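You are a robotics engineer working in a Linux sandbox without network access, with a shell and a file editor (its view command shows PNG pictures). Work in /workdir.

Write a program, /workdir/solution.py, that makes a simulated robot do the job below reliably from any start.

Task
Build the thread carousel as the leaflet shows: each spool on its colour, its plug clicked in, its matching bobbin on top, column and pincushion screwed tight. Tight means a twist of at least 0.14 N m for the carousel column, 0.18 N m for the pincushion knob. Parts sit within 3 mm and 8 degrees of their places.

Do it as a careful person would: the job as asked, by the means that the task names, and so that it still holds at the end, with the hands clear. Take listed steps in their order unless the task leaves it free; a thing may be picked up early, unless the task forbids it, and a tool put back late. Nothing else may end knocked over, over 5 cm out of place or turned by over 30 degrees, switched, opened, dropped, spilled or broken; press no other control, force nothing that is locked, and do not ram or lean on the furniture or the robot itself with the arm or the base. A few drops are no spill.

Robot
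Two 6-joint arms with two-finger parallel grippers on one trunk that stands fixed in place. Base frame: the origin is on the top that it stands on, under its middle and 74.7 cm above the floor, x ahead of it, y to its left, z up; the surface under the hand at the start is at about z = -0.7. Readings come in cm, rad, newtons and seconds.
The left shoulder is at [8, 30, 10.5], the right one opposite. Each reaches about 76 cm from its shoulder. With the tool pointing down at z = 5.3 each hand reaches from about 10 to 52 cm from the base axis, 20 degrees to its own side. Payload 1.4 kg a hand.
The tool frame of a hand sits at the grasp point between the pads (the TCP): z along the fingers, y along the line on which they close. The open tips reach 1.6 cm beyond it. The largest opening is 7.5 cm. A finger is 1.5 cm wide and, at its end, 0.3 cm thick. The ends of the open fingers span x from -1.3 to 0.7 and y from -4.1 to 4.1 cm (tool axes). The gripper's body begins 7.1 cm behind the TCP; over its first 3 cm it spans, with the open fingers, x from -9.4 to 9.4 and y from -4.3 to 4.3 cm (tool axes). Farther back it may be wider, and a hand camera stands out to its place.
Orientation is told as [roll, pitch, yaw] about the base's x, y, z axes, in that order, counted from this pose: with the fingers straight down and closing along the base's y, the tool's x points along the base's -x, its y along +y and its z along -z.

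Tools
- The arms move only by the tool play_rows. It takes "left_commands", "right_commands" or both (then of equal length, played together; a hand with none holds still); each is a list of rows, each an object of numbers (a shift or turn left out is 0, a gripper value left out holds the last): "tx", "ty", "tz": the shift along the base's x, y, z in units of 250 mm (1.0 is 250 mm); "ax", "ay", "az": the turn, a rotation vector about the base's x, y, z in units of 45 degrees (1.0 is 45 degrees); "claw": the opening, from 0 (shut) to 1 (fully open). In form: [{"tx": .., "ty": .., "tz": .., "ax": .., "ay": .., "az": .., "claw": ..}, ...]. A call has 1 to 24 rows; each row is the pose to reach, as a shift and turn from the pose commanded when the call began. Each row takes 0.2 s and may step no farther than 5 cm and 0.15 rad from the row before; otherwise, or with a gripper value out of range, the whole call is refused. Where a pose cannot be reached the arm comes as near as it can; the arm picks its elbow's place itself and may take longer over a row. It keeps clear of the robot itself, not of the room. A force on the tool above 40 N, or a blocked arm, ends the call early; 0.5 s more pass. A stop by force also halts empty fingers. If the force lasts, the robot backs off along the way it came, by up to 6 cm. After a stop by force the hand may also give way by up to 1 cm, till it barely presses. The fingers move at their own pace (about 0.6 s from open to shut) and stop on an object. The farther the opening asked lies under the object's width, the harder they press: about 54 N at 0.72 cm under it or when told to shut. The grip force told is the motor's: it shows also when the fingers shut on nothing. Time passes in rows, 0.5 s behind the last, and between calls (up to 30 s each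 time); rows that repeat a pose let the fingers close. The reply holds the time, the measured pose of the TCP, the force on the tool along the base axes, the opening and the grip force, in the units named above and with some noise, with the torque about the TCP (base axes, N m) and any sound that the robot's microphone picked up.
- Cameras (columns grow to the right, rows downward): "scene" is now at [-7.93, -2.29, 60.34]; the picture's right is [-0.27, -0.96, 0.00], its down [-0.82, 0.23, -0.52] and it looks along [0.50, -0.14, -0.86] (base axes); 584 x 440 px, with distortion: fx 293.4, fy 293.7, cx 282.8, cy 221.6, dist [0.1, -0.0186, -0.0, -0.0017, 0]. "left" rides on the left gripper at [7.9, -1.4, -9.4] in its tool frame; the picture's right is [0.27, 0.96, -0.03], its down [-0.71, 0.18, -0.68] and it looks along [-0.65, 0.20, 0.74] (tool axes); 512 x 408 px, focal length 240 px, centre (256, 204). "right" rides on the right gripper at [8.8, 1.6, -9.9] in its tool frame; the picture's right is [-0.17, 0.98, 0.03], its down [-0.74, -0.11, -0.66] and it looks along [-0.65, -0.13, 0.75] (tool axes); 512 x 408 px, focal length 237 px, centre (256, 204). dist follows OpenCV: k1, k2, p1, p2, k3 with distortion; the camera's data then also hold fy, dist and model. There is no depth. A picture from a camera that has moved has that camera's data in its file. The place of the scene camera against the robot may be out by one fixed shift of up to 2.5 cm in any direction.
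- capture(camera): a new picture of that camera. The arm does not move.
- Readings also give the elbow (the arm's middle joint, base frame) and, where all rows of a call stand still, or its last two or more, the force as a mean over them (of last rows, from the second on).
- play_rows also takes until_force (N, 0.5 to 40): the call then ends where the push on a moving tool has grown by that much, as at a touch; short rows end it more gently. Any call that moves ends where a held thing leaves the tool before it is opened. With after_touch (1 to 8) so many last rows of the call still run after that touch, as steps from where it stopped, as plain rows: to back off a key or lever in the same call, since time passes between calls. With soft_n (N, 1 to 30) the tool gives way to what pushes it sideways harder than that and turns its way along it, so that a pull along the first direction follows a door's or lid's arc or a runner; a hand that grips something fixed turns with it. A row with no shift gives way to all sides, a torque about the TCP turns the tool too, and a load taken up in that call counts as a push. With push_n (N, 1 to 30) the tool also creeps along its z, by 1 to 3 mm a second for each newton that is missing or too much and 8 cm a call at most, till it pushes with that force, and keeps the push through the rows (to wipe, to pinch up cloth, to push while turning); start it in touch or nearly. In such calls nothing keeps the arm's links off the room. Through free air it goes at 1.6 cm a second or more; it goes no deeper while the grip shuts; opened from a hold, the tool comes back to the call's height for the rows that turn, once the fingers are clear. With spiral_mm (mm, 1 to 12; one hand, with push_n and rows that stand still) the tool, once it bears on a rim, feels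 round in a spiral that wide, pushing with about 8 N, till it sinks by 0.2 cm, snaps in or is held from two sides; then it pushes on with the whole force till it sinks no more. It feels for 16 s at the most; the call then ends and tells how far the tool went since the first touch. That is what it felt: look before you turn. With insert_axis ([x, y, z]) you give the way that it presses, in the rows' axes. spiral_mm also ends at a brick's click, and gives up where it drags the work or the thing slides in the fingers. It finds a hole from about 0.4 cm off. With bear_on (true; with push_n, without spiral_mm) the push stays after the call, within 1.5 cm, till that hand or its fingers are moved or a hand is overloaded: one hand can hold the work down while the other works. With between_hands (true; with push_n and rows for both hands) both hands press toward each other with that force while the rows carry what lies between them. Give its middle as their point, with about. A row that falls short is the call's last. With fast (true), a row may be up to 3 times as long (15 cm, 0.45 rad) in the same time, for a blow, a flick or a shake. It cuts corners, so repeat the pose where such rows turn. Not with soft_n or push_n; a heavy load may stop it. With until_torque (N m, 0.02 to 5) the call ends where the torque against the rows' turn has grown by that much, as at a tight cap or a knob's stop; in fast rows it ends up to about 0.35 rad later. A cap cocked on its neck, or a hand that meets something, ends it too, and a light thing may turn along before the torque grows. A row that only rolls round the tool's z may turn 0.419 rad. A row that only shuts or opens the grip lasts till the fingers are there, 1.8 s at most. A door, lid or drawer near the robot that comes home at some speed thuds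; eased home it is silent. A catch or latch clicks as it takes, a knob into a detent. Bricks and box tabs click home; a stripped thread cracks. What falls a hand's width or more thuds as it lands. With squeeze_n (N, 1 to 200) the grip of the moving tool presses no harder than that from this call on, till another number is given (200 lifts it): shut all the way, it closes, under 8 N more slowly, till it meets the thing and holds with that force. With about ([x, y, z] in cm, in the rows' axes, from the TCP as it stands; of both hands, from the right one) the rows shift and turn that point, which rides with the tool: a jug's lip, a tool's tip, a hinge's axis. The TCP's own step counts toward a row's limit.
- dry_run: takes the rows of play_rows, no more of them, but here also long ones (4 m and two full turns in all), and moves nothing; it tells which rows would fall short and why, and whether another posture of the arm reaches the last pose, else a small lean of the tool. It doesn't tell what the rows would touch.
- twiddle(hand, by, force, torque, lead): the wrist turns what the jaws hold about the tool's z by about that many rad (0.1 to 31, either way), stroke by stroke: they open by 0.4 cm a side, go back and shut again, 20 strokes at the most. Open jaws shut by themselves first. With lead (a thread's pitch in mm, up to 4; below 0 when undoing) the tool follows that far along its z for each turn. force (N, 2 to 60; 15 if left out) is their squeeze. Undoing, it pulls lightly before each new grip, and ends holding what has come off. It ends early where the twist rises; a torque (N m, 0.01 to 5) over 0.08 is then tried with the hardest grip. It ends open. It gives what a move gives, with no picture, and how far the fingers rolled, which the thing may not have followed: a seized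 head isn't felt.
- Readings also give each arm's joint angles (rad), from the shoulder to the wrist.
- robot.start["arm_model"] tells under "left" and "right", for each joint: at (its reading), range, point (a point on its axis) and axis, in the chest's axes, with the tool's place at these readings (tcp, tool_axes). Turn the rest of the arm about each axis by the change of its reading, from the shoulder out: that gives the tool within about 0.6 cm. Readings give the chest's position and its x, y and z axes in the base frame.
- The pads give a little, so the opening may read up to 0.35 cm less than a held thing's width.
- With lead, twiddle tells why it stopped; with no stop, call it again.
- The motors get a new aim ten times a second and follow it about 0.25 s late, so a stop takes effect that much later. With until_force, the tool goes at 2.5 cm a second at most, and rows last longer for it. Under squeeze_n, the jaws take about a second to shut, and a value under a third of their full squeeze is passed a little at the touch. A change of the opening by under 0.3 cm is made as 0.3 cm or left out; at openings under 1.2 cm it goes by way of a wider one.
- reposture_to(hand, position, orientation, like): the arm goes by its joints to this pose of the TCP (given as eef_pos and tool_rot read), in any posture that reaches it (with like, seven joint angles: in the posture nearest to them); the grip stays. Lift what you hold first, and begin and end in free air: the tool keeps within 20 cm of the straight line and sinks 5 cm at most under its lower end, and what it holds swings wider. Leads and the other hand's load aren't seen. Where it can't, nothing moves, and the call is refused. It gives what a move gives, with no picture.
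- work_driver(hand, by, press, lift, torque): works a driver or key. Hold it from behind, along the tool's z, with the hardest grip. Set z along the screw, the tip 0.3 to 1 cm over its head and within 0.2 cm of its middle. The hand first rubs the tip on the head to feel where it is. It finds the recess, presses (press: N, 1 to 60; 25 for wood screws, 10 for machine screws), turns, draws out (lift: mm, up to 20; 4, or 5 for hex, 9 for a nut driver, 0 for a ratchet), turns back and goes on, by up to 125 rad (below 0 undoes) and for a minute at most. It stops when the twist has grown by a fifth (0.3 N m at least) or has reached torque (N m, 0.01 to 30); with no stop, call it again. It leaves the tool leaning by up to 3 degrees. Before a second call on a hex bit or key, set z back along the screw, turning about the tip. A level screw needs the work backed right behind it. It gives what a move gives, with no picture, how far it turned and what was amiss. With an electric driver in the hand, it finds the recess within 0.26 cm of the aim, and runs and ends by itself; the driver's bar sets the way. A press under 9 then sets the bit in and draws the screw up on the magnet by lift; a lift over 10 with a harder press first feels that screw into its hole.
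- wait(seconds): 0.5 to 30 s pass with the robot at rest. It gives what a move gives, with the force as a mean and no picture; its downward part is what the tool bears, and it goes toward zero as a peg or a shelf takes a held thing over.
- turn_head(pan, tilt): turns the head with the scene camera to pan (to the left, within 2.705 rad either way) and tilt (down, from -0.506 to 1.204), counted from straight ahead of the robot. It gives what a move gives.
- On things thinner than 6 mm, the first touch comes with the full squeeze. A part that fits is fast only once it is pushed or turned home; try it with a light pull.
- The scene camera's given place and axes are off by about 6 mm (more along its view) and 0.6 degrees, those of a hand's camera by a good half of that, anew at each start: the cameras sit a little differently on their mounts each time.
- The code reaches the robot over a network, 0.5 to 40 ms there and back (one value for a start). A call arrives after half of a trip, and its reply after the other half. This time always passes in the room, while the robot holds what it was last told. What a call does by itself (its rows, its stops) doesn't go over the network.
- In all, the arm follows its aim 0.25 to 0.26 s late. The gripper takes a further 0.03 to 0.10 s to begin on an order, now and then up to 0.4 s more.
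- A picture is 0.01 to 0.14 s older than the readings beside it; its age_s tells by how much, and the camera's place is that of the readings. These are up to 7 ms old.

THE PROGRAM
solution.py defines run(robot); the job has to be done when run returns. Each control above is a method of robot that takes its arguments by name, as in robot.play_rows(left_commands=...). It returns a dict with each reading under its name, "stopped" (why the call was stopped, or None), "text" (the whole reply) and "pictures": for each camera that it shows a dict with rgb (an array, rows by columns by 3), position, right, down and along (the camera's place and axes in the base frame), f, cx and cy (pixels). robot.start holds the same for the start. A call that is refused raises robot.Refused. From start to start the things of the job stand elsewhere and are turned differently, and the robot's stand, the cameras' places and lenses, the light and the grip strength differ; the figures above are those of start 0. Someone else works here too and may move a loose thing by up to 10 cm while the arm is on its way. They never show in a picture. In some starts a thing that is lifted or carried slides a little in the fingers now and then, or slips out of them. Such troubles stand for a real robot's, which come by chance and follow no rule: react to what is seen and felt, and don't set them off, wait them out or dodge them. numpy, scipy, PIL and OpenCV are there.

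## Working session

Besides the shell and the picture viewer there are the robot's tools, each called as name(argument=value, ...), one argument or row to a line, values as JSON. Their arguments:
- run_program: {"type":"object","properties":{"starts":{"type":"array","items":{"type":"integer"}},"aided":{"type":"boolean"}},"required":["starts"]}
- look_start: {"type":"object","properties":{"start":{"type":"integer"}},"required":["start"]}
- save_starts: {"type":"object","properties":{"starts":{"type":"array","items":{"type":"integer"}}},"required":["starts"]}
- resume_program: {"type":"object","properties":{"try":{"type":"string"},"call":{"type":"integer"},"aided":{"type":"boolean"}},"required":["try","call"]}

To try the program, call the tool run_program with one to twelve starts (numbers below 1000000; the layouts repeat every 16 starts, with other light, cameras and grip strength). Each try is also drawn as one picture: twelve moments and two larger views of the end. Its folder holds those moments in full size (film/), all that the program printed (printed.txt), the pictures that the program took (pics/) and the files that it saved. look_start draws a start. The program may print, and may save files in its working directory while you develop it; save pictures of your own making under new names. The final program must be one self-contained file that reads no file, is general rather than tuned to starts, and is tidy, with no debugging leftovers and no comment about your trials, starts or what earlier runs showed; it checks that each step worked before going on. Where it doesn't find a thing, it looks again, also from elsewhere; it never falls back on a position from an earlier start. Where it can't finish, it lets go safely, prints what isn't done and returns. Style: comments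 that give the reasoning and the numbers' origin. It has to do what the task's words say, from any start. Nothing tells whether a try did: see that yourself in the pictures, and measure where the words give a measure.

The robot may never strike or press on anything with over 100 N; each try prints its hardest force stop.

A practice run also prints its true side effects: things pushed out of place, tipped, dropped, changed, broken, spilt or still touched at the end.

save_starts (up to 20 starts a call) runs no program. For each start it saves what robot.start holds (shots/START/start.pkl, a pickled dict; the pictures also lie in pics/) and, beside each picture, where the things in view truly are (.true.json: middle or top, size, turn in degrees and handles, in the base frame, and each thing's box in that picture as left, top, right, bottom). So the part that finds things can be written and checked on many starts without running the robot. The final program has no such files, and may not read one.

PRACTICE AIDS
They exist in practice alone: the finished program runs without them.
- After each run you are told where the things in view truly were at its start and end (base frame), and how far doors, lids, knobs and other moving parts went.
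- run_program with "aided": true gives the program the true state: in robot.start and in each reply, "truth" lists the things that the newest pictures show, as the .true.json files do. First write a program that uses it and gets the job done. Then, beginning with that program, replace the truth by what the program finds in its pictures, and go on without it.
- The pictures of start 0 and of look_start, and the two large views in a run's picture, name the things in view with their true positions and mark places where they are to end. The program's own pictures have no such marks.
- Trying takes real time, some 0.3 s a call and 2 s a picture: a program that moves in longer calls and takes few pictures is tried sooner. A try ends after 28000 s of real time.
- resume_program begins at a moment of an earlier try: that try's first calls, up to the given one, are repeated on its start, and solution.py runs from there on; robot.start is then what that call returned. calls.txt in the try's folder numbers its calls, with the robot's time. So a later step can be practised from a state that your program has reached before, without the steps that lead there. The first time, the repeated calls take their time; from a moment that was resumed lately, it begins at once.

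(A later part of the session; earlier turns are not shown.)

run_program(
  starts=[209,210,211,212,215,222,225,226,227,228,229,231],
)

```text
start 209: the program ran to its end; ended at 1373 s after 862 calls; force stops 0; side effects: none; picture: runs/041_start209/film.png
truly, at the start (base frame, cm): carousel base middle [20.8, 0.5, 1.7], turned 94.0 degrees; red silk spool middle [25.8, -24.0, 1.7], turned 80.0 degrees; red silk bobbin middle [46.5, 24.8, 0.1], turned 88.0 degrees; yellow silk spool middle [46.4, 0.3, 1.7], turned 123.0 degrees; yellow silk bobbin middle [31.4, 19.0, 0.1], turned 93.0 degrees; green silk spool middle [36.5, 17.2, 1.7], turned 38.0 degrees; green silk bobbin middle [45.4, 30.6, 0.1], turned 168.0 degrees; blue silk spool middle [26.6, 24.4, 1.7], turned -141.0 degrees; blue silk bobbin middle [35.0, 24.8, 0.1], turned -129.0 degrees; quilting thimble middle [37.2, -7.1, 0.6], turned 171.0 degrees; brass dish middle [14.1, -16.3, 0.2], turned 80.0 degrees; bobbin plug middle [33.0, -40.4, 0.3], turned -43.0 degrees; bobbin plug middle [48.1, -15.6, 0.3], turned -164.0 degrees; bobbin plug middle [45.2, -10.8, 0.3], turned -121.0 degrees; bobbin plug middle [46.7, -36.4, 0.3], turned -59.0 degrees; carousel column middle [43.8, -27.5, 1.0], turned -146.0 degrees
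truly, at the end (base frame, cm): carousel base middle [20.8, 0.5, 1.7], turned 94.0 degrees; red silk spool middle [22.2, 5.9, 3.7], turned 139.0 degrees; red silk bobbin middle [22.1, 5.8, 7.6], turned 28.0 degrees; yellow silk spool middle [16.0, 3.4, 3.7], turned 123.0 degrees; yellow silk bobbin middle [16.0, 3.3, 7.6], turned 78.0 degrees; green silk spool middle [16.5, -3.1, 3.7], turned -53.0 degrees; green silk bobbin middle [16.5, -3.1, 7.6], turned 62.0 degrees; blue silk spool middle [22.9, -4.8, 3.7], turned -169.0 degrees; blue silk bobbin middle [22.9, -4.8, 7.6], turned -174.0 degrees; quilting thimble middle [26.5, 0.8, 2.6], turned 36.0 degrees; brass dish middle [20.8, 0.4, 11.0], turned 140.0 degrees; bobbin plug middle [22.2, 5.9, 6.4], turned 63.0 degrees; bobbin plug middle [22.9, -4.8, 6.5], turned -132.0 degrees; bobbin plug middle [16.5, -3.1, 6.4], turned -75.0 degrees; bobbin plug middle [16.0, 3.4, 6.5], turned -122.0 degrees; carousel column middle [20.8, 0.5, 6.7], turned -50.0 degrees
Setback: the plug has been moved.
Setback: the plug is not where it was.
The carousel is built.
real 1649 in calls 1488 cpu 106 calls 862

start 210: the program ran to its end; ended at 1464 s after 881 calls; force stops 0; side effects: none; picture: runs/041_start210/film.png
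truly, at the start (base frame, cm): carousel base middle [42.2, 18.3, 1.8], turned -107.0 degrees; red silk spool middle [24.4, 29.1, 1.8], turned 133.0 degrees; red silk bobbin middle [44.7, 40.4, 0.2], turned -110.0 degrees; yellow silk spool middle [43.5, -22.1, 1.8], turned 33.0 degrees; yellow silk bobbin middle [16.1, 27.4, 0.2], turned 119.0 degrees; green silk spool middle [31.3, 56.1, 1.8], turned -55.0 degrees; green silk bobbin middle [17.8, 21.3, 0.2], turned 47.0 degrees; blue silk spool middle [38.7, 43.7, 1.8], turned -31.0 degrees; blue silk bobbin middle [37.3, 39.1, 0.2], turned 7.0 degrees; quilting thimble middle [28.9, 22.4, 0.7], turned -126.0 degrees; brass dish middle [47.2, 1.1, 0.3], turned -147.0 degrees; bobbin plug middle [15.3, -4.7, 0.4], turned 157.0 degrees; bobbin plug middle [25.5, -1.2, 0.4], turned -129.0 degrees; bobbin plug middle [52.8, -9.0, 0.4], turned -56.0 degrees; bobbin plug middle [29.7, -4.1, 0.4], turned -175.0 degrees; carousel column middle [15.8, 12.2, 1.1], turned -54.0 degrees
truly, at the end (base frame, cm): carousel base middle [42.2, 18.4, 1.8], turned -107.0 degrees; red silk spool middle [39.0, 13.8, 3.8], turned 27.0 degrees; red silk bobbin middle [39.0, 13.8, 7.7], turned -140.0 degrees; yellow silk spool middle [45.6, 13.9, 3.8], turned 139.0 degrees; yellow silk bobbin middle [45.6, 13.9, 7.7], turned -62.0 degrees; green silk spool middle [47.6, 20.2, 3.8], turned -57.0 degrees; green silk bobbin middle [47.6, 20.3, 7.7], turned 122.0 degrees; blue silk spool middle [42.2, 24.0, 3.8], turned -151.0 degrees; blue silk bobbin middle [42.2, 24.0, 7.7], turned -9.0 degrees; quilting thimble middle [37.0, 20.1, 2.7], turned -127.0 degrees; brass dish middle [42.3, 18.4, 11.1], turned -132.0 degrees; bobbin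 plug middle [45.6, 13.9, 6.5], turned -113.0 degrees; bobbin plug middle [42.2, 24.0, 6.5], turned 127.0 degrees; bobbin plug middle [39.0, 13.8, 6.5], turned -143.0 degrees; bobbin plug middle [47.6, 20.2, 6.5], turned 108.0 degrees; carousel column middle [42.2, 18.4, 6.7], turned -119.0 degrees
The carousel is built.
real 1783 in calls 1591 cpu 106 calls 881

start 211: the program ran to its end; ended at 1500 s after 900 calls; force stops 0; side effects: none; picture: runs/041_start211/film.png
truly, at the start (base frame, cm): carousel base middle [34.8, 1.0, 1.9], turned -100.0 degrees; red silk spool middle [40.1, 13.0, 2.0], turned 145.0 degrees; red silk bobbin middle [39.7, 28.0, 0.3], turned -157.0 degrees; yellow silk spool middle [35.7, 33.9, 2.0], turned -101.0 degrees; yellow silk bobbin middle [57.4, 24.1, 0.3], turned 153.0 degrees; green silk spool middle [33.1, 15.3, 2.0], turned 161.0 degrees; green silk bobbin middle [45.6, 21.7, 0.3], turned -158.0 degrees; blue silk spool middle [30.2, 36.2, 2.0], turned 152.0 degrees; blue silk bobbin middle [26.3, 18.0, 0.3], turned 136.0 degrees; quilting thimble middle [22.0, -5.2, 0.8], turned -128.0 degrees; brass dish middle [42.7, -35.7, 0.4], turned 148.0 degrees; bobbin plug middle [47.0, -27.7, 0.6], turned -53.0 degrees; bobbin plug middle [23.3, 13.0, 0.6], turned 109.0 degrees; bobbin plug middle [45.9, -8.8, 0.6], turned -148.0 degrees; bobbin plug middle [10.9, -19.6, 0.6], turned -148.0 degrees; carousel column middle [19.7, -15.2, 1.3], turned -88.0 degrees
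truly, at the end (base frame, cm): carousel base middle [34.7, 1.1, 1.9], turned -103.0 degrees; red silk spool middle [31.8, -3.6, 4.0], turned 85.0 degrees; red silk bobbin middle [31.8, -3.6, 7.8], turned 171.0 degrees; yellow silk spool middle [38.4, -3.1, 4.0], turned -120.0 degrees; yellow silk bobbin middle [38.4, -3.0, 7.8], turned 107.0 degrees; green silk spool middle [39.9, 3.3, 4.0], turned 158.0 degrees; green silk bobbin middle [39.9, 3.3, 7.8], turned 140.0 degrees; blue silk spool middle [34.3, 6.7, 4.0], turned 40.0 degrees; blue silk bobbin middle [34.3, 6.6, 7.8], turned 89.0 degrees; quilting thimble middle [29.4, 2.4, 2.8], turned -69.0 degrees; brass dish middle [34.8, 1.2, 11.2], turned -154.0 degrees; bobbin plug middle [38.4, -3.1, 6.7], turned -99.0 degrees; bobbin plug middle [39.9, 3.3, 6.7], turned 69.0 degrees; bobbin plug middle [34.3, 6.7, 6.7], turned 48.0 degrees; bobbin plug middle [31.8, -3.6, 6.7], turned 164.0 degrees; carousel column middle [34.7, 1.1, 6.9], turned 153.0 degrees
Setback: the plug has turned too far in the fingers.
The carousel is built.
real 1960 in calls 1764 cpu 111 calls 900

start 212: the program ran to its end; ended at 1303 s after 788 calls; force stops 0; side effects: none; picture: runs/041_start212/film.png
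truly, at the start (base frame, cm): carousel base middle [31.1, -4.9, 2.0], turned -109.0 degrees; red silk spool middle [14.9, 9.1, 2.0], turned -36.0 degrees; red silk bobbin middle [38.0, 33.3, 0.3], turned 157.0 degrees; yellow silk spool middle [29.7, 33.6, 2.0], turned 16.0 degrees; yellow silk bobbin middle [27.1, -16.6, 0.3], turned -14.0 degrees; green silk spool middle [15.4, -27.9, 2.0], turned -28.0 degrees; green silk bobbin middle [27.2, 8.3, 0.3], turned -10.0 degrees; blue silk spool middle [34.4, 13.5, 2.0], turned 153.0 degrees; blue silk bobbin middle [54.2, 25.2, 0.3], turned -83.0 degrees; quilting thimble middle [44.4, -35.2, 0.8], turned -168.0 degrees; brass dish middle [18.7, -15.6, 0.5], turned 18.0 degrees; bobbin plug middle [47.3, -28.6, 0.6], turned 24.0 degrees; bobbin plug middle [39.2, -19.6, 0.6], turned -158.0 degrees; bobbin plug middle [23.0, -28.8, 0.6], turned -52.0 degrees; bobbin plug middle [19.1, 2.2, 0.6], turned 172.0 degrees; carousel column middle [44.9, -6.4, 1.3], turned 131.0 degrees
truly, at the end (base frame, cm): carousel base middle [31.1, -4.9, 2.0], turned -109.0 degrees; red silk spool middle [27.8, -9.4, 4.0], turned -97.0 degrees; red silk bobbin middle [27.8, -9.4, 7.9], turned 113.0 degrees; yellow silk spool middle [34.3, -9.5, 4.0], turned -44.0 degrees; yellow silk bobbin middle [34.3, -9.5, 7.8], turned -59.0 degrees; green silk spool middle [36.6, -3.3, 4.0], turned -30.0 degrees; green silk bobbin middle [36.6, -3.3, 7.8], turned -101.0 degrees; blue silk spool middle [31.3, 0.6, 4.0], turned 80.0 degrees; blue silk bobbin middle [31.3, 0.6, 7.8], turned -173.0 degrees; quilting thimble middle [25.8, -3.2, 2.8], turned 87.0 degrees; brass dish middle [31.2, -4.9, 11.3], turned 62.0 degrees; bobbin plug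 middle [36.6, -3.3, 6.7], turned 49.0 degrees; bobbin plug middle [34.3, -9.5, 6.7], turned -67.0 degrees; bobbin plug middle [27.8, -9.4, 6.7], turned 153.0 degrees; bobbin plug middle [31.3, 0.6, 6.7], turned 173.0 degrees; carousel column middle [31.1, -4.9, 6.9], turned -61.0 degrees
Setback: the red spool is not where it was.
The carousel is built.
real 1643 in calls 1449 cpu 92 calls 788

start 215: the program ran to its end; ended at 1598 s after 947 calls; force stops 0; side effects: none; picture: runs/041_start215/film.png
truly, at the start (base frame, cm): carousel base middle [37.1, -0.4, 2.2], turned -87.0 degrees; red silk spool middle [27.8, 17.3, 2.2], turned -39.0 degrees; red silk bobbin middle [31.4, 25.9, 0.6], turned 20.0 degrees; yellow silk spool middle [40.5, 31.6, 2.2], turned -40.0 degrees; yellow silk bobbin middle [34.3, 36.8, 0.6], turned -119.0 degrees; green silk spool middle [43.8, 18.3, 2.2], turned -88.0 degrees; green silk bobbin middle [19.6, 15.2, 0.6], turned 157.0 degrees; blue silk spool middle [14.4, -23.9, 2.2], turned 101.0 degrees; blue silk bobbin middle [43.0, 12.1, 0.6], turned 13.0 degrees; quilting thimble middle [37.7, 22.3, 1.0], turned -139.0 degrees; brass dish middle [28.2, -12.6, 0.7], turned -119.0 degrees; bobbin plug middle [26.4, -23.3, 0.8], turned -104.0 degrees; bobbin plug middle [18.6, -12.1, 0.8], turned 56.0 degrees; bobbin plug middle [43.3, -19.4, 0.8], turned 166.0 degrees; bobbin plug middle [50.7, -25.9, 0.8], turned -168.0 degrees; carousel column middle [28.0, -33.8, 1.5], turned 101.0 degrees
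truly, at the end (base frame, cm): carousel base middle [37.1, -0.4, 2.2], turned -87.0 degrees; red silk spool middle [35.6, -5.8, 4.2], turned 89.0 degrees; red silk bobbin middle [35.6, -5.8, 8.1], turned -55.0 degrees; yellow silk spool middle [41.8, -3.5, 4.2], turned -160.0 degrees; yellow silk bobbin middle [41.8, -3.5, 8.1], turned -134.0 degrees; green silk spool middle [41.5, 3.1, 4.2], turned -72.0 degrees; green silk bobbin middle [41.5, 3.0, 8.1], turned 173.0 degrees; blue silk spool middle [35.2, 4.9, 4.2], turned -94.0 degrees; blue silk bobbin middle [35.2, 4.9, 8.1], turned -17.0 degrees; quilting thimble middle [31.5, -0.8, 3.0], turned -124.0 degrees; brass dish middle [37.0, -0.4, 11.5], turned -133.0 degrees; bobbin plug middle [35.6, -5.8, 6.9], turned -59.0 degrees; bobbin plug middle [41.8, -3.5, 6.9], turned -86.0 degrees; bobbin plug middle [41.5, 3.1, 6.9], turned 66.0 degrees; bobbin plug middle [35.2, 4.9, 6.9], turned 153.0 degrees; carousel column middle [37.1, -0.4, 7.1], turned -63.0 degrees
Setback: the green spool has been moved.
Setback: the green spool is not where it was.
The carousel is built.
real 1901 in calls 1703 cpu 113 calls 947

start 222: the program ran to its end; ended at 1481 s after 892 calls; force stops 0; side effects: none; picture: runs/041_start222/film.png
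truly, at the start (base frame, cm): carousel base middle [38.4, 1.5, 1.3], turned -115.0 degrees; red silk spool middle [25.7, 10.1, 1.4], turned -177.0 degrees; red silk bobbin middle [44.8, 28.3, -0.3], turned 132.0 degrees; yellow silk spool middle [41.2, 20.0, 1.4], turned 153.0 degrees; yellow silk bobbin middle [34.1, 13.2, -0.3], turned -3.0 degrees; green silk spool middle [57.4, 29.3, 1.4], turned 1.0 degrees; green silk bobbin middle [50.0, -4.0, -0.3], turned 94.0 degrees; blue silk spool middle [52.0, 8.6, 1.4], turned 12.0 degrees; blue silk bobbin middle [46.2, 11.9, -0.3], turned -83.0 degrees; quilting thimble middle [20.2, 5.2, 0.2], turned 18.0 degrees; brass dish middle [52.1, -32.8, -0.2], turned -26.0 degrees; bobbin plug middle [17.8, -20.1, 0.0], turned -73.0 degrees; bobbin plug middle [27.4, -16.9, 0.0], turned -61.0 degrees; bobbin plug middle [23.1, -30.4, 0.0], turned -126.0 degrees; bobbin plug middle [12.9, 2.6, 0.0], turned 100.0 degrees; carousel column middle [40.3, -31.2, 0.7], turned 109.0 degrees
truly, at the end (base frame, cm): carousel base middle [38.4, 1.5, 1.3], turned -115.0 degrees; red silk spool middle [34.6, -2.6, 3.4], turned 168.0 degrees; red silk bobbin middle [34.6, -2.7, 7.2], turned 117.0 degrees; yellow silk spool middle [41.1, -3.4, 3.4], turned 139.0 degrees; yellow silk bobbin middle [41.1, -3.4, 7.2], turned 12.0 degrees; green silk spool middle [43.8, 2.6, 3.4], turned 91.0 degrees; green silk bobbin middle [43.8, 2.6, 7.2], turned 64.0 degrees; blue silk spool middle [39.1, 7.1, 3.4], turned -47.0 degrees; blue silk bobbin middle [39.1, 7.1, 7.2], turned -113.0 degrees; quilting thimble middle [33.3, 3.9, 2.2], turned 63.0 degrees; brass dish middle [38.3, 1.6, 10.6], turned -11.0 degrees; bobbin plug middle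 [41.1, -3.4, 6.1], turned -77.0 degrees; bobbin plug middle [39.1, 7.1, 6.1], turned 74.0 degrees; bobbin plug middle [34.6, -2.6, 6.1], turned 145.0 degrees; bobbin plug middle [43.8, 2.6, 6.1], turned 71.0 degrees; carousel column middle [38.4, 1.5, 6.3], turned -69.0 degrees
Setback: the green spool has turned too far in the fingers.
The carousel is built.
real 1857 in calls 1682 cpu 94 calls 892

start 225: the program ran to its end; ended at 1411 s after 859 calls; force stops 0; side effects: none; picture: runs/041_start225/film.png
truly, at the start (base frame, cm): carousel base middle [20.8, 0.5, 1.7], turned 94.0 degrees; red silk spool middle [25.8, -24.0, 1.7], turned 80.0 degrees; red silk bobbin middle [46.5, 24.8, 0.1], turned 88.0 degrees; yellow silk spool middle [46.4, 0.3, 1.7], turned 123.0 degrees; yellow silk bobbin middle [31.4, 19.0, 0.1], turned 93.0 degrees; green silk spool middle [36.5, 17.2, 1.7], turned 38.0 degrees; green silk bobbin middle [45.4, 30.6, 0.1], turned 168.0 degrees; blue silk spool middle [26.6, 24.4, 1.7], turned -141.0 degrees; blue silk bobbin middle [35.0, 24.8, 0.1], turned -129.0 degrees; quilting thimble middle [37.2, -7.1, 0.6], turned 171.0 degrees; brass dish middle [14.1, -16.3, 0.2], turned 80.0 degrees; bobbin plug middle [33.0, -40.4, 0.3], turned -43.0 degrees; bobbin plug middle [48.1, -15.6, 0.3], turned -164.0 degrees; bobbin plug middle [45.2, -10.8, 0.3], turned -121.0 degrees; bobbin plug middle [46.7, -36.4, 0.3], turned -59.0 degrees; carousel column middle [43.8, -27.5, 1.0], turned -146.0 degrees
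truly, at the end (base frame, cm): carousel base middle [20.8, 0.4, 1.7], turned 94.0 degrees; red silk spool middle [22.1, 5.8, 3.7], turned 140.0 degrees; red silk bobbin middle [22.2, 5.8, 7.6], turned 28.0 degrees; yellow silk spool middle [16.0, 3.4, 3.7], turned 123.0 degrees; yellow silk bobbin middle [16.0, 3.3, 7.6], turned 78.0 degrees; green silk spool middle [16.5, -3.1, 3.7], turned -49.0 degrees; green silk bobbin middle [16.5, -3.1, 7.6], turned 63.0 degrees; blue silk spool middle [22.9, -4.8, 3.7], turned -172.0 degrees; blue silk bobbin middle [22.9, -4.8, 7.6], turned -175.0 degrees; quilting thimble middle [26.4, 0.8, 2.6], turned 36.0 degrees; brass dish middle [20.8, 0.4, 11.0], turned 94.0 degrees; bobbin plug middle [16.0, 3.4, 6.5], turned -118.0 degrees; bobbin plug middle [22.1, 5.8, 6.5], turned 46.0 degrees; bobbin plug middle [16.5, -3.1, 6.5], turned -70.0 degrees; carousel column middle [20.8, 0.4, 6.7], turned -51.0 degrees; pincushion knob middle [20.8, 0.4, 13.1], turned 98.0 degrees
Setback: the dish slipped out of the fingers.
The carousel is built.
real 1654 in calls 1469 cpu 100 calls 859

start 226: the program ran to its end; ended at 1499 s after 902 calls; force stops 0; side effects: none; picture: runs/041_start226/film.png
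truly, at the start (base frame, cm): carousel base middle [42.2, 18.3, 1.8], turned -107.0 degrees; red silk spool middle [24.4, 29.1, 1.8], turned 133.0 degrees; red silk bobbin middle [44.7, 40.4, 0.2], turned -110.0 degrees; yellow silk spool middle [43.5, -22.1, 1.8], turned 33.0 degrees; yellow silk bobbin middle [16.1, 27.4, 0.2], turned 119.0 degrees; green silk spool middle [31.3, 56.1, 1.8], turned -55.0 degrees; green silk bobbin middle [17.8, 21.3, 0.2], turned 47.0 degrees; blue silk spool middle [38.7, 43.7, 1.8], turned -31.0 degrees; blue silk bobbin middle [37.3, 39.1, 0.2], turned 7.0 degrees; quilting thimble middle [28.9, 22.4, 0.7], turned -126.0 degrees; brass dish middle [47.2, 1.1, 0.3], turned -147.0 degrees; bobbin plug middle [15.3, -4.7, 0.4], turned 157.0 degrees; bobbin plug middle [25.5, -1.2, 0.4], turned -129.0 degrees; bobbin plug middle [52.8, -9.0, 0.4], turned -56.0 degrees; bobbin plug middle [29.7, -4.1, 0.4], turned -175.0 degrees; carousel column middle [15.8, 12.2, 1.1], turned -54.0 degrees
truly, at the end (base frame, cm): carousel base middle [42.2, 18.3, 1.8], turned -107.0 degrees; red silk spool middle [39.0, 13.8, 3.8], turned 30.0 degrees; red silk bobbin middle [39.0, 13.8, 7.7], turned -140.0 degrees; yellow silk spool middle [45.6, 13.8, 3.8], turned 122.0 degrees; yellow silk bobbin middle [45.6, 13.8, 7.7], turned -47.0 degrees; green silk spool middle [47.5, 20.1, 3.8], turned -56.0 degrees; green silk bobbin middle [47.6, 20.1, 7.7], turned 123.0 degrees; blue silk spool middle [42.2, 23.9, 3.8], turned -145.0 degrees; blue silk bobbin middle [42.2, 23.9, 7.7], turned -9.0 degrees; quilting thimble middle [36.9, 20.0, 2.7], turned -126.0 degrees; brass dish middle [42.3, 18.4, 11.1], turned -132.0 degrees; bobbin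 plug middle [47.5, 20.1, 6.5], turned 128.0 degrees; bobbin plug middle [42.2, 23.9, 6.5], turned 140.0 degrees; bobbin plug middle [39.0, 13.8, 6.6], turned -130.0 degrees; bobbin plug middle [45.6, 13.8, 6.5], turned -132.0 degrees; carousel column middle [42.2, 18.3, 6.7], turned 61.0 degrees
Setback: the column has been moved.
The carousel is built.
real 1817 in calls 1627 cpu 108 calls 902

start 227: the program ran to its end; ended at 1593 s after 956 calls; force stops 0; side effects: none; picture: runs/041_start227/film.png
truly, at the start (base frame, cm): carousel base middle [34.8, 1.0, 1.9], turned -100.0 degrees; red silk spool middle [40.1, 13.0, 2.0], turned 145.0 degrees; red silk bobbin middle [39.7, 28.0, 0.3], turned -157.0 degrees; yellow silk spool middle [35.7, 33.9, 2.0], turned -101.0 degrees; yellow silk bobbin middle [57.4, 24.1, 0.3], turned 153.0 degrees; green silk spool middle [33.1, 15.3, 2.0], turned 161.0 degrees; green silk bobbin middle [45.6, 21.7, 0.3], turned -158.0 degrees; blue silk spool middle [30.2, 36.2, 2.0], turned 152.0 degrees; blue silk bobbin middle [26.3, 18.0, 0.3], turned 136.0 degrees; quilting thimble middle [22.0, -5.2, 0.8], turned -128.0 degrees; brass dish middle [42.7, -35.7, 0.4], turned 148.0 degrees; bobbin plug middle [47.0, -27.7, 0.6], turned -53.0 degrees; bobbin plug middle [23.3, 13.0, 0.6], turned 109.0 degrees; bobbin plug middle [45.9, -8.8, 0.6], turned -148.0 degrees; bobbin plug middle [10.9, -19.6, 0.6], turned -148.0 degrees; carousel column middle [19.7, -15.2, 1.3], turned -88.0 degrees
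truly, at the end (base frame, cm): carousel base middle [34.7, 1.0, 1.9], turned -100.0 degrees; red silk spool middle [32.1, -3.9, 4.0], turned 85.0 degrees; red silk bobbin middle [32.1, -3.9, 7.8], turned 112.0 degrees; yellow silk spool middle [38.6, -3.0, 4.0], turned -115.0 degrees; yellow silk bobbin middle [38.6, -3.1, 7.9], turned 108.0 degrees; green silk spool middle [39.8, 3.4, 4.0], turned 174.0 degrees; green silk bobbin middle [39.8, 3.3, 7.8], turned 141.0 degrees; blue silk spool middle [34.0, 6.5, 4.0], turned 46.0 degrees; blue silk bobbin middle [34.0, 6.5, 7.8], turned 105.0 degrees; quilting thimble middle [29.3, 2.0, 2.8], turned -69.0 degrees; brass dish middle [34.8, 1.1, 11.2], turned -152.0 degrees; bobbin plug middle [34.0, 6.5, 6.7], turned -108.0 degrees; bobbin plug middle [39.8, 3.4, 6.7], turned 57.0 degrees; bobbin plug middle [38.6, -3.0, 6.7], turned -93.0 degrees; bobbin plug middle [32.1, -3.9, 6.7], turned 166.0 degrees; carousel column middle [34.7, 1.0, 6.9], turned 155.0 degrees
Setback: the plug is not where it was.
Setback: the plug is not where it was.
Setback: the plug is not where it was.
The carousel is built.
real 1886 in calls 1676 cpu 132 calls 956

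start 228: the program ran to its end; ended at 1282 s after 784 calls; force stops 0; side effects: none; picture: runs/041_start228/film.png
truly, at the start (base frame, cm): carousel base middle [31.1, -4.9, 2.0], turned -109.0 degrees; red silk spool middle [14.9, 9.1, 2.0], turned -36.0 degrees; red silk bobbin middle [38.0, 33.3, 0.3], turned 157.0 degrees; yellow silk spool middle [29.7, 33.6, 2.0], turned 16.0 degrees; yellow silk bobbin middle [27.1, -16.6, 0.3], turned -14.0 degrees; green silk spool middle [15.4, -27.9, 2.0], turned -28.0 degrees; green silk bobbin middle [27.2, 8.3, 0.3], turned -10.0 degrees; blue silk spool middle [34.4, 13.5, 2.0], turned 153.0 degrees; blue silk bobbin middle [54.2, 25.2, 0.3], turned -83.0 degrees; quilting thimble middle [44.4, -35.2, 0.8], turned -168.0 degrees; brass dish middle [18.7, -15.6, 0.5], turned 18.0 degrees; bobbin plug middle [47.3, -28.6, 0.6], turned 24.0 degrees; bobbin plug middle [39.2, -19.6, 0.6], turned -158.0 degrees; bobbin plug middle [23.0, -28.8, 0.6], turned -52.0 degrees; bobbin plug middle [19.1, 2.2, 0.6], turned 172.0 degrees; carousel column middle [44.9, -6.4, 1.3], turned 131.0 degrees
truly, at the end (base frame, cm): carousel base middle [31.1, -4.9, 2.0], turned -109.0 degrees; red silk spool middle [27.8, -9.4, 4.0], turned -50.0 degrees; red silk bobbin middle [27.8, -9.5, 7.8], turned 112.0 degrees; yellow silk spool middle [34.3, -9.5, 4.0], turned -28.0 degrees; yellow silk bobbin middle [34.3, -9.4, 7.9], turned -59.0 degrees; green silk spool middle [36.5, -3.4, 4.0], turned -44.0 degrees; green silk bobbin middle [36.5, -3.4, 7.8], turned 5.0 degrees; blue silk spool middle [31.2, 0.7, 4.0], turned 78.0 degrees; blue silk bobbin middle [31.2, 0.7, 7.8], turned -158.0 degrees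; quilting thimble middle [25.8, -3.1, 2.8], turned 87.0 degrees; brass dish middle [31.1, -4.8, 11.3], turned -43.0 degrees; bobbin plug middle [34.3, -9.5, 6.7], turned -87.0 degrees; bobbin plug middle [36.5, -3.4, 6.7], turned -52.0 degrees; bobbin plug middle [27.8, -9.4, 6.7], turned 154.0 degrees; bobbin plug middle [31.2, 0.7, 6.7], turned 171.0 degrees; carousel column middle [31.1, -4.9, 6.9], turned -63.0 degrees
The carousel is built.
real 1627 in calls 1472 cpu 81 calls 784

start 229: the program ran to its end; ended at 1487 s after 911 calls; force stops 0; side effects: none; picture: runs/041_start229/film.png
truly, at the start (base frame, cm): carousel base middle [35.2, -3.8, 1.3], turned -83.0 degrees; red silk bobbin middle [22.0, 0.1, -0.3], turned 127.0 degrees; yellow silk spool middle [49.9, -15.0, 1.4], turned 157.0 degrees; yellow silk bobbin middle [48.0, 3.0, -0.3], turned 167.0 degrees; green silk spool middle [19.3, 22.3, 1.4], turned 89.0 degrees; green silk bobbin middle [17.1, 25.9, -0.3], turned 81.0 degrees; blue silk spool middle [36.8, 18.4, 1.4], turned -7.0 degrees; blue silk bobbin middle [32.0, 7.7, -0.3], turned 37.0 degrees; quilting thimble middle [40.2, -34.0, 0.2], turned 128.0 degrees; brass dish middle [58.4, -36.2, -0.2], turned -117.0 degrees; bobbin plug middle [31.9, -18.4, -0.1], turned 46.0 degrees; bobbin plug middle [40.4, -27.8, -0.1], turned -128.0 degrees; bobbin plug middle [46.4, -22.0, -0.1], turned -11.0 degrees; bobbin plug middle [15.5, -24.6, -0.1], turned 82.0 degrees; carousel column middle [11.7, -3.6, 0.6], turned 169.0 degrees; pincushion knob middle [41.7, 25.9, 1.6], turned 155.0 degrees
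truly, at the end (base frame, cm): carousel base middle [35.0, -3.7, 1.3], turned -85.0 degrees; red silk spool middle [33.8, -9.1, 3.4], turned -59.0 degrees; red silk bobbin middle [33.8, -9.1, 7.2], turned 125.0 degrees; yellow silk spool middle [39.8, -6.5, 3.4], turned -43.0 degrees; yellow silk bobbin middle [39.8, -6.5, 7.2], turned 168.0 degrees; green silk spool middle [39.3, 0.0, 3.4], turned -123.0 degrees; green silk bobbin middle [39.3, 0.1, 7.2], turned 124.0 degrees; blue silk spool middle [32.9, 1.5, 3.4], turned -53.0 degrees; blue silk bobbin middle [33.0, 1.5, 7.2], turned 50.0 degrees; quilting thimble middle [29.5, -4.1, 2.2], turned 141.0 degrees; brass dish middle [35.0, -3.6, 10.6], turned -77.0 degrees; bobbin plug middle [39.3, 0.0, 6.1], turned 57.0 degrees; bobbin plug middle [39.8, -6.5, 6.1], turned -75.0 degrees; bobbin plug middle [32.9, 1.5, 6.1], turned -167.0 degrees; bobbin plug middle [33.8, -9.1, 6.1], turned -78.0 degrees; carousel column middle [35.0, -3.7, 6.3], turned -60.0 degrees
Setback: the yellow bobbin is not where it was.
The carousel is built.
real 1865 in calls 1669 cpu 115 calls 911

start 231: the program ran to its end; ended at 1485 s after 888 calls; force stops 0; side effects: none; picture: runs/041_start231/film.png
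truly, at the start (base frame, cm): carousel base middle [37.1, -0.4, 2.2], turned -87.0 degrees; red silk spool middle [27.8, 17.3, 2.2], turned -39.0 degrees; red silk bobbin middle [31.4, 25.9, 0.6], turned 20.0 degrees; yellow silk spool middle [40.5, 31.6, 2.2], turned -40.0 degrees; yellow silk bobbin middle [34.3, 36.8, 0.6], turned -119.0 degrees; green silk spool middle [43.8, 18.3, 2.2], turned -88.0 degrees; green silk bobbin middle [19.6, 15.2, 0.6], turned 157.0 degrees; blue silk spool middle [14.4, -23.9, 2.2], turned 101.0 degrees; blue silk bobbin middle [43.0, 12.1, 0.6], turned 13.0 degrees; quilting thimble middle [37.7, 22.3, 1.0], turned -139.0 degrees; brass dish middle [28.2, -12.6, 0.7], turned -119.0 degrees; bobbin plug middle [26.4, -23.3, 0.8], turned -104.0 degrees; bobbin plug middle [18.6, -12.1, 0.8], turned 56.0 degrees; bobbin plug middle [43.3, -19.4, 0.8], turned 166.0 degrees; bobbin plug middle [50.7, -25.9, 0.8], turned -168.0 degrees; carousel column middle [28.0, -33.8, 1.5], turned 101.0 degrees
truly, at the end (base frame, cm): carousel base middle [37.1, -0.4, 2.2], turned -87.0 degrees; red silk spool middle [35.7, -5.8, 4.2], turned 102.0 degrees; red silk bobbin middle [35.7, -5.9, 8.1], turned -40.0 degrees; yellow silk spool middle [41.7, -3.5, 4.2], turned -173.0 degrees; yellow silk bobbin middle [41.7, -3.6, 8.1], turned -135.0 degrees; green silk spool middle [41.5, 3.1, 4.2], turned -74.0 degrees; green silk bobbin middle [41.5, 3.0, 8.1], turned 172.0 degrees; blue silk spool middle [35.2, 4.8, 4.2], turned -93.0 degrees; blue silk bobbin middle [35.2, 4.8, 8.1], turned -17.0 degrees; quilting thimble middle [31.5, -0.8, 3.0], turned -4.0 degrees; brass dish middle [37.0, -0.5, 11.5], turned -130.0 degrees; bobbin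 plug middle [41.5, 3.1, 6.9], turned 81.0 degrees; bobbin plug middle [41.7, -3.5, 6.9], turned -85.0 degrees; bobbin plug middle [35.2, 4.8, 6.9], turned 65.0 degrees; bobbin plug middle [35.7, -5.8, 6.9], turned -66.0 degrees; carousel column middle [37.1, -0.4, 7.1], turned -62.0 degrees
The carousel is built.
real 1770 in calls 1592 cpu 106 calls 888
```

```bash
cd /workdir && for s in 227 209 215 211 222; do echo "== $s"; grep -vE "settle|sighted|height|carousel|CHECKP|perch " runs/041_start$s/notes.txt | grep -B3 -A1 -E "SETBACK" | sed 's/  */ /g' | cut -c1-112; done
```

```text
== 227
[414 692s] reply play_rows None {'heard': 'snap'}
[414 694s] push 17 0.43 [-0.9, -0.5, 13.5] [-0.01 -0.27 -0.57] ['snap']
[423 704s] follow plug 0.126 [-0.6 0.88 -0. ] 97.103 True
[423 704s] SETBACK the plug is not where it was
[438 722s] follow plug 0.871 [-0. -0.03 -0. ] 0.234 True
--
[486 790s] plan plug 8.242 right 6.153 1.92 -109.247 -0.984 [13.11 -8.65 0.92]
[491 805s] follow plug 0.664 [0. 0. 0.] 0.0 True
[494 809s] follow plug 0 [0. 0. 0.] 0.0 True
[494 809s] SETBACK the plug is not where it was
[518 834s] pale plug 0.788 1
--
[521 837s] plan plug 8.455 right 6.445 1.921 -109.247 -0.984 [13.11 -8.65 0.92]
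[525 850s] follow plug 0.394 [ 0.76 -0.2 0. ] 1.44 True
[528 854s] follow plug 0 [0. 0. 0.] 0.0 True
[528 854s] SETBACK the plug is not where it was
[551 878s] pale plug 0.891 1
== 209
[354 564s] plan plug 4.485 right 0.884 3.602 -65.0 0.0 None
[360 579s] pale plug 0.551 15
[360 579s] REVIEW plug [ 3.8 13.44 0. ]
[360 579s] SETBACK the plug has been moved
[386 607s] follow plug 0.877 [ 0.02 0.01 -0. ] 0.782 True
--
[512 796s] reply play_rows None {'heard': 'snap'}
[512 798s] push 22 0.39 [-2.6, 3.5, 14.0] [ 0.06 0.18 -0.84] ['snap']
[522 811s] follow plug 0.099 [-0.04 -0.52 -0. ] 74.231 True
[522 811s] SETBACK the plug is not where it was
[547 837s] pale plug 0.725 1
== 215
[248 467s] plan green spool 1.698 left 0.431 1.267 -10.0 0.0 None
[254 474s] painted green spool 0.72
[254 474s] REVIEW green spool [ 4.49 2.1 -0. ]
[254 474s] SETBACK the green spool has been moved
[268 490s] follow green spool 0.233 [ 0.1 -0.53 -0.6 ] 104.663 True
[268 490s] SETBACK the green spool is not where it was
[278 503s] painted green spool 0.883
== 211
[470 778s] align -0.18 [ 0.01 0.28 -0.01] [-0.01 -0.05 1. ] 
[472 781s] SLID plug 0.459 0.659 [-0.27 0.02 -0.08] [ 0.57 -28.67 -0.07] 1.59
[472 781s] align -0.18 [0.32 1.05 0.18] [-0.14 -0.46 0.88] 
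[472 781s] SETBACK the plug has turned too far in the fingers
[477 788s] grip plug 0.557 0.575 [-0.06 0.04 -0.05] [ 0.19 -1.93 0.3 ] 1.59
== 222
[222 399s] gap 3.17 55.9
[228 406s] SLID green spool 0.604 0.887 [-0.31 -0. -0.2 ] [ 0.25 -5.88 0.14] 3.17
[228 406s] align 0.0 [0.03 0.79 2.23] [-0.03 -0.11 0.99] 
[228 406s] SETBACK the green spool has turned too far in the fingers
[235 413s] grip green spool 0.882 0.854 [-0.01 -0.01 -0.01] [ 0.34 -0.35 0.25] 3.17
```

```bash
cd /workdir && cat > dev/vw.py <<'E'
import sys,cv2,numpy as np
ims=[]
for a in sys.argv[1:]:
    r,s,n=a.split(':'); im=cv2.resize(cv2.imread(f'/workdir/runs/{r}_start{s}/v{int(n):04d}.jpg'),None,fx=.5,fy=.5,interpolation=cv2.INTER_AREA)
    big=cv2.imread(f'/workdir/runs/{r}_start{s}/v{int(n):04d}.jpg').astype(int); m=((big[...,2]>200)&(big[...,1]<60)).astype(np.uint8)
    im[cv2.resize(m*255,None,fx=.5,fy=.5,interpolation=cv2.INTER_AREA)>0]=(0,0,255)
    cv2.putText(im,a,(3,14),0,.5,(0,255,255),1); ims.append(im)
while len(ims)%3: ims.append(ims[0]*0)
cv2.imwrite('/workdir/tmp/m.png',np.vstack([np.hstack(ims[i:i+3]) for i in range(0,len(ims),3)]))
E
python3 dev/vw.py 041:227:486 041:227:491 041:227:494 041:209:360 041:215:254 041:215:268; dev/f 041_start227 551 590 'settle|sighted|height|carousel|CHECKP' | head -14; dev/f 041_start211 452 472 'settle|sighted|height|carousel|CHECKP'
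```

```text
[551 878s] pale plug 0.891 1
[554 881s] follow plug 0.853 [ 0.03 0.05 -0. ] 0.61 True
[554 881s] ends 0.418
[554 881s] SEEK plug 1 [ 50.71 -10.82 0.85] [-0.04 -0.99 -0.1 ] [ 51.46 -11.02 0.85]
[554 881s] plan plug 8.826 right 6.933 1.966 -30.0 -0.999 [13.11 -8.65 0.92]
[559 896s] follow plug 0.662 [-0.04 -0.07 -0. ] 2.615 True
[563 903s] follow plug 0.788 [0. 0. 0.] 0.0 True
[566 909s] at grasp [-0.05 -0.05 0.09]
[567 910s] gap 3.62 53.1
[571 917s] grip plug 0.547 0.622 [-0.03 -0.03 -0.02] [ 1.26 -0.08 1.85] 3.62
[580 934s] follow plug 0.88 [-0.11 0.19 -0.07] 2.575 True
[580 934s] ends 0.471
[580 934s] plan plug 2.124 left 1.032 1.091 60.0 0.0 None
[586 943s] follow plug 0.673 [0.01 0.05 0. ] 0.653 True
[454 745s] grip plug 0.593 0.624 [-0.02 -0.06 -0.02] [ 0.73 -4.21 0.47] 1.61
[454 745s] align -0.17 [ 0.14 -0. 0.22] [-0.03 -0.07 1. ] 
[456 748s] grip plug 0.588 0.56 [-0.05 -0.02 -0.04] [ 0.87 -2.76 0.53] 1.61
[456 748s] align -0.17 [ 0.08 0.08 -0.01] [-0.03 -0.04 1. ] 
[458 752s] grip plug 0.578 0.529 [-0.01 -0.01 -0.01] [-0. -4.55 -0.03] 1.61
[458 752s] align -0.17 [0.03 0.23 0.04] [-0.02 -0.07 1. ] 
[460 755s] grip plug 0.674 0.707 [-0.07 0.01 -0.05] [-0.19 -7.53 -0.2 ] 1.61
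[460 755s] align -0.17 [0.16 0.27 0.1 ] [-0.03 -0.12 0.99] 
[464 766s] lower 0 [-0.05 -0.05 1.69] 1.0 [1.3, 0.1, 10.4]
[466 771s] lower 0.25 [-0.04 -0.11 1.7 ] 1.0 [-2.4, 1.8, 9.0]
[468 774s] SLID plug 0.57 0.695 [0.25 0.01 0.17] [ 0.59 12.33 0.59] 1.61
[468 774s] align -0.18 [-0.2 -0.54 0.26] [0.04 0.21 0.98] 
[470 778s] grip plug 0.729 0.738 [-0.07 0.02 -0.05] [-0.08 -3.12 -0.11] 1.61
[470 778s] align -0.18 [ 0.01 0.28 -0.01] [-0.01 -0.05 1. ] 
[472 781s] SLID plug 0.459 0.659 [-0.27 0.02 -0.08] [ 0.57 -28.67 -0.07] 1.59
[472 781s] align -0.18 [0.32 1.05 0.18] [-0.14 -0.46 0.88] 
[472 781s] SETBACK the plug has turned too far in the fingers
```

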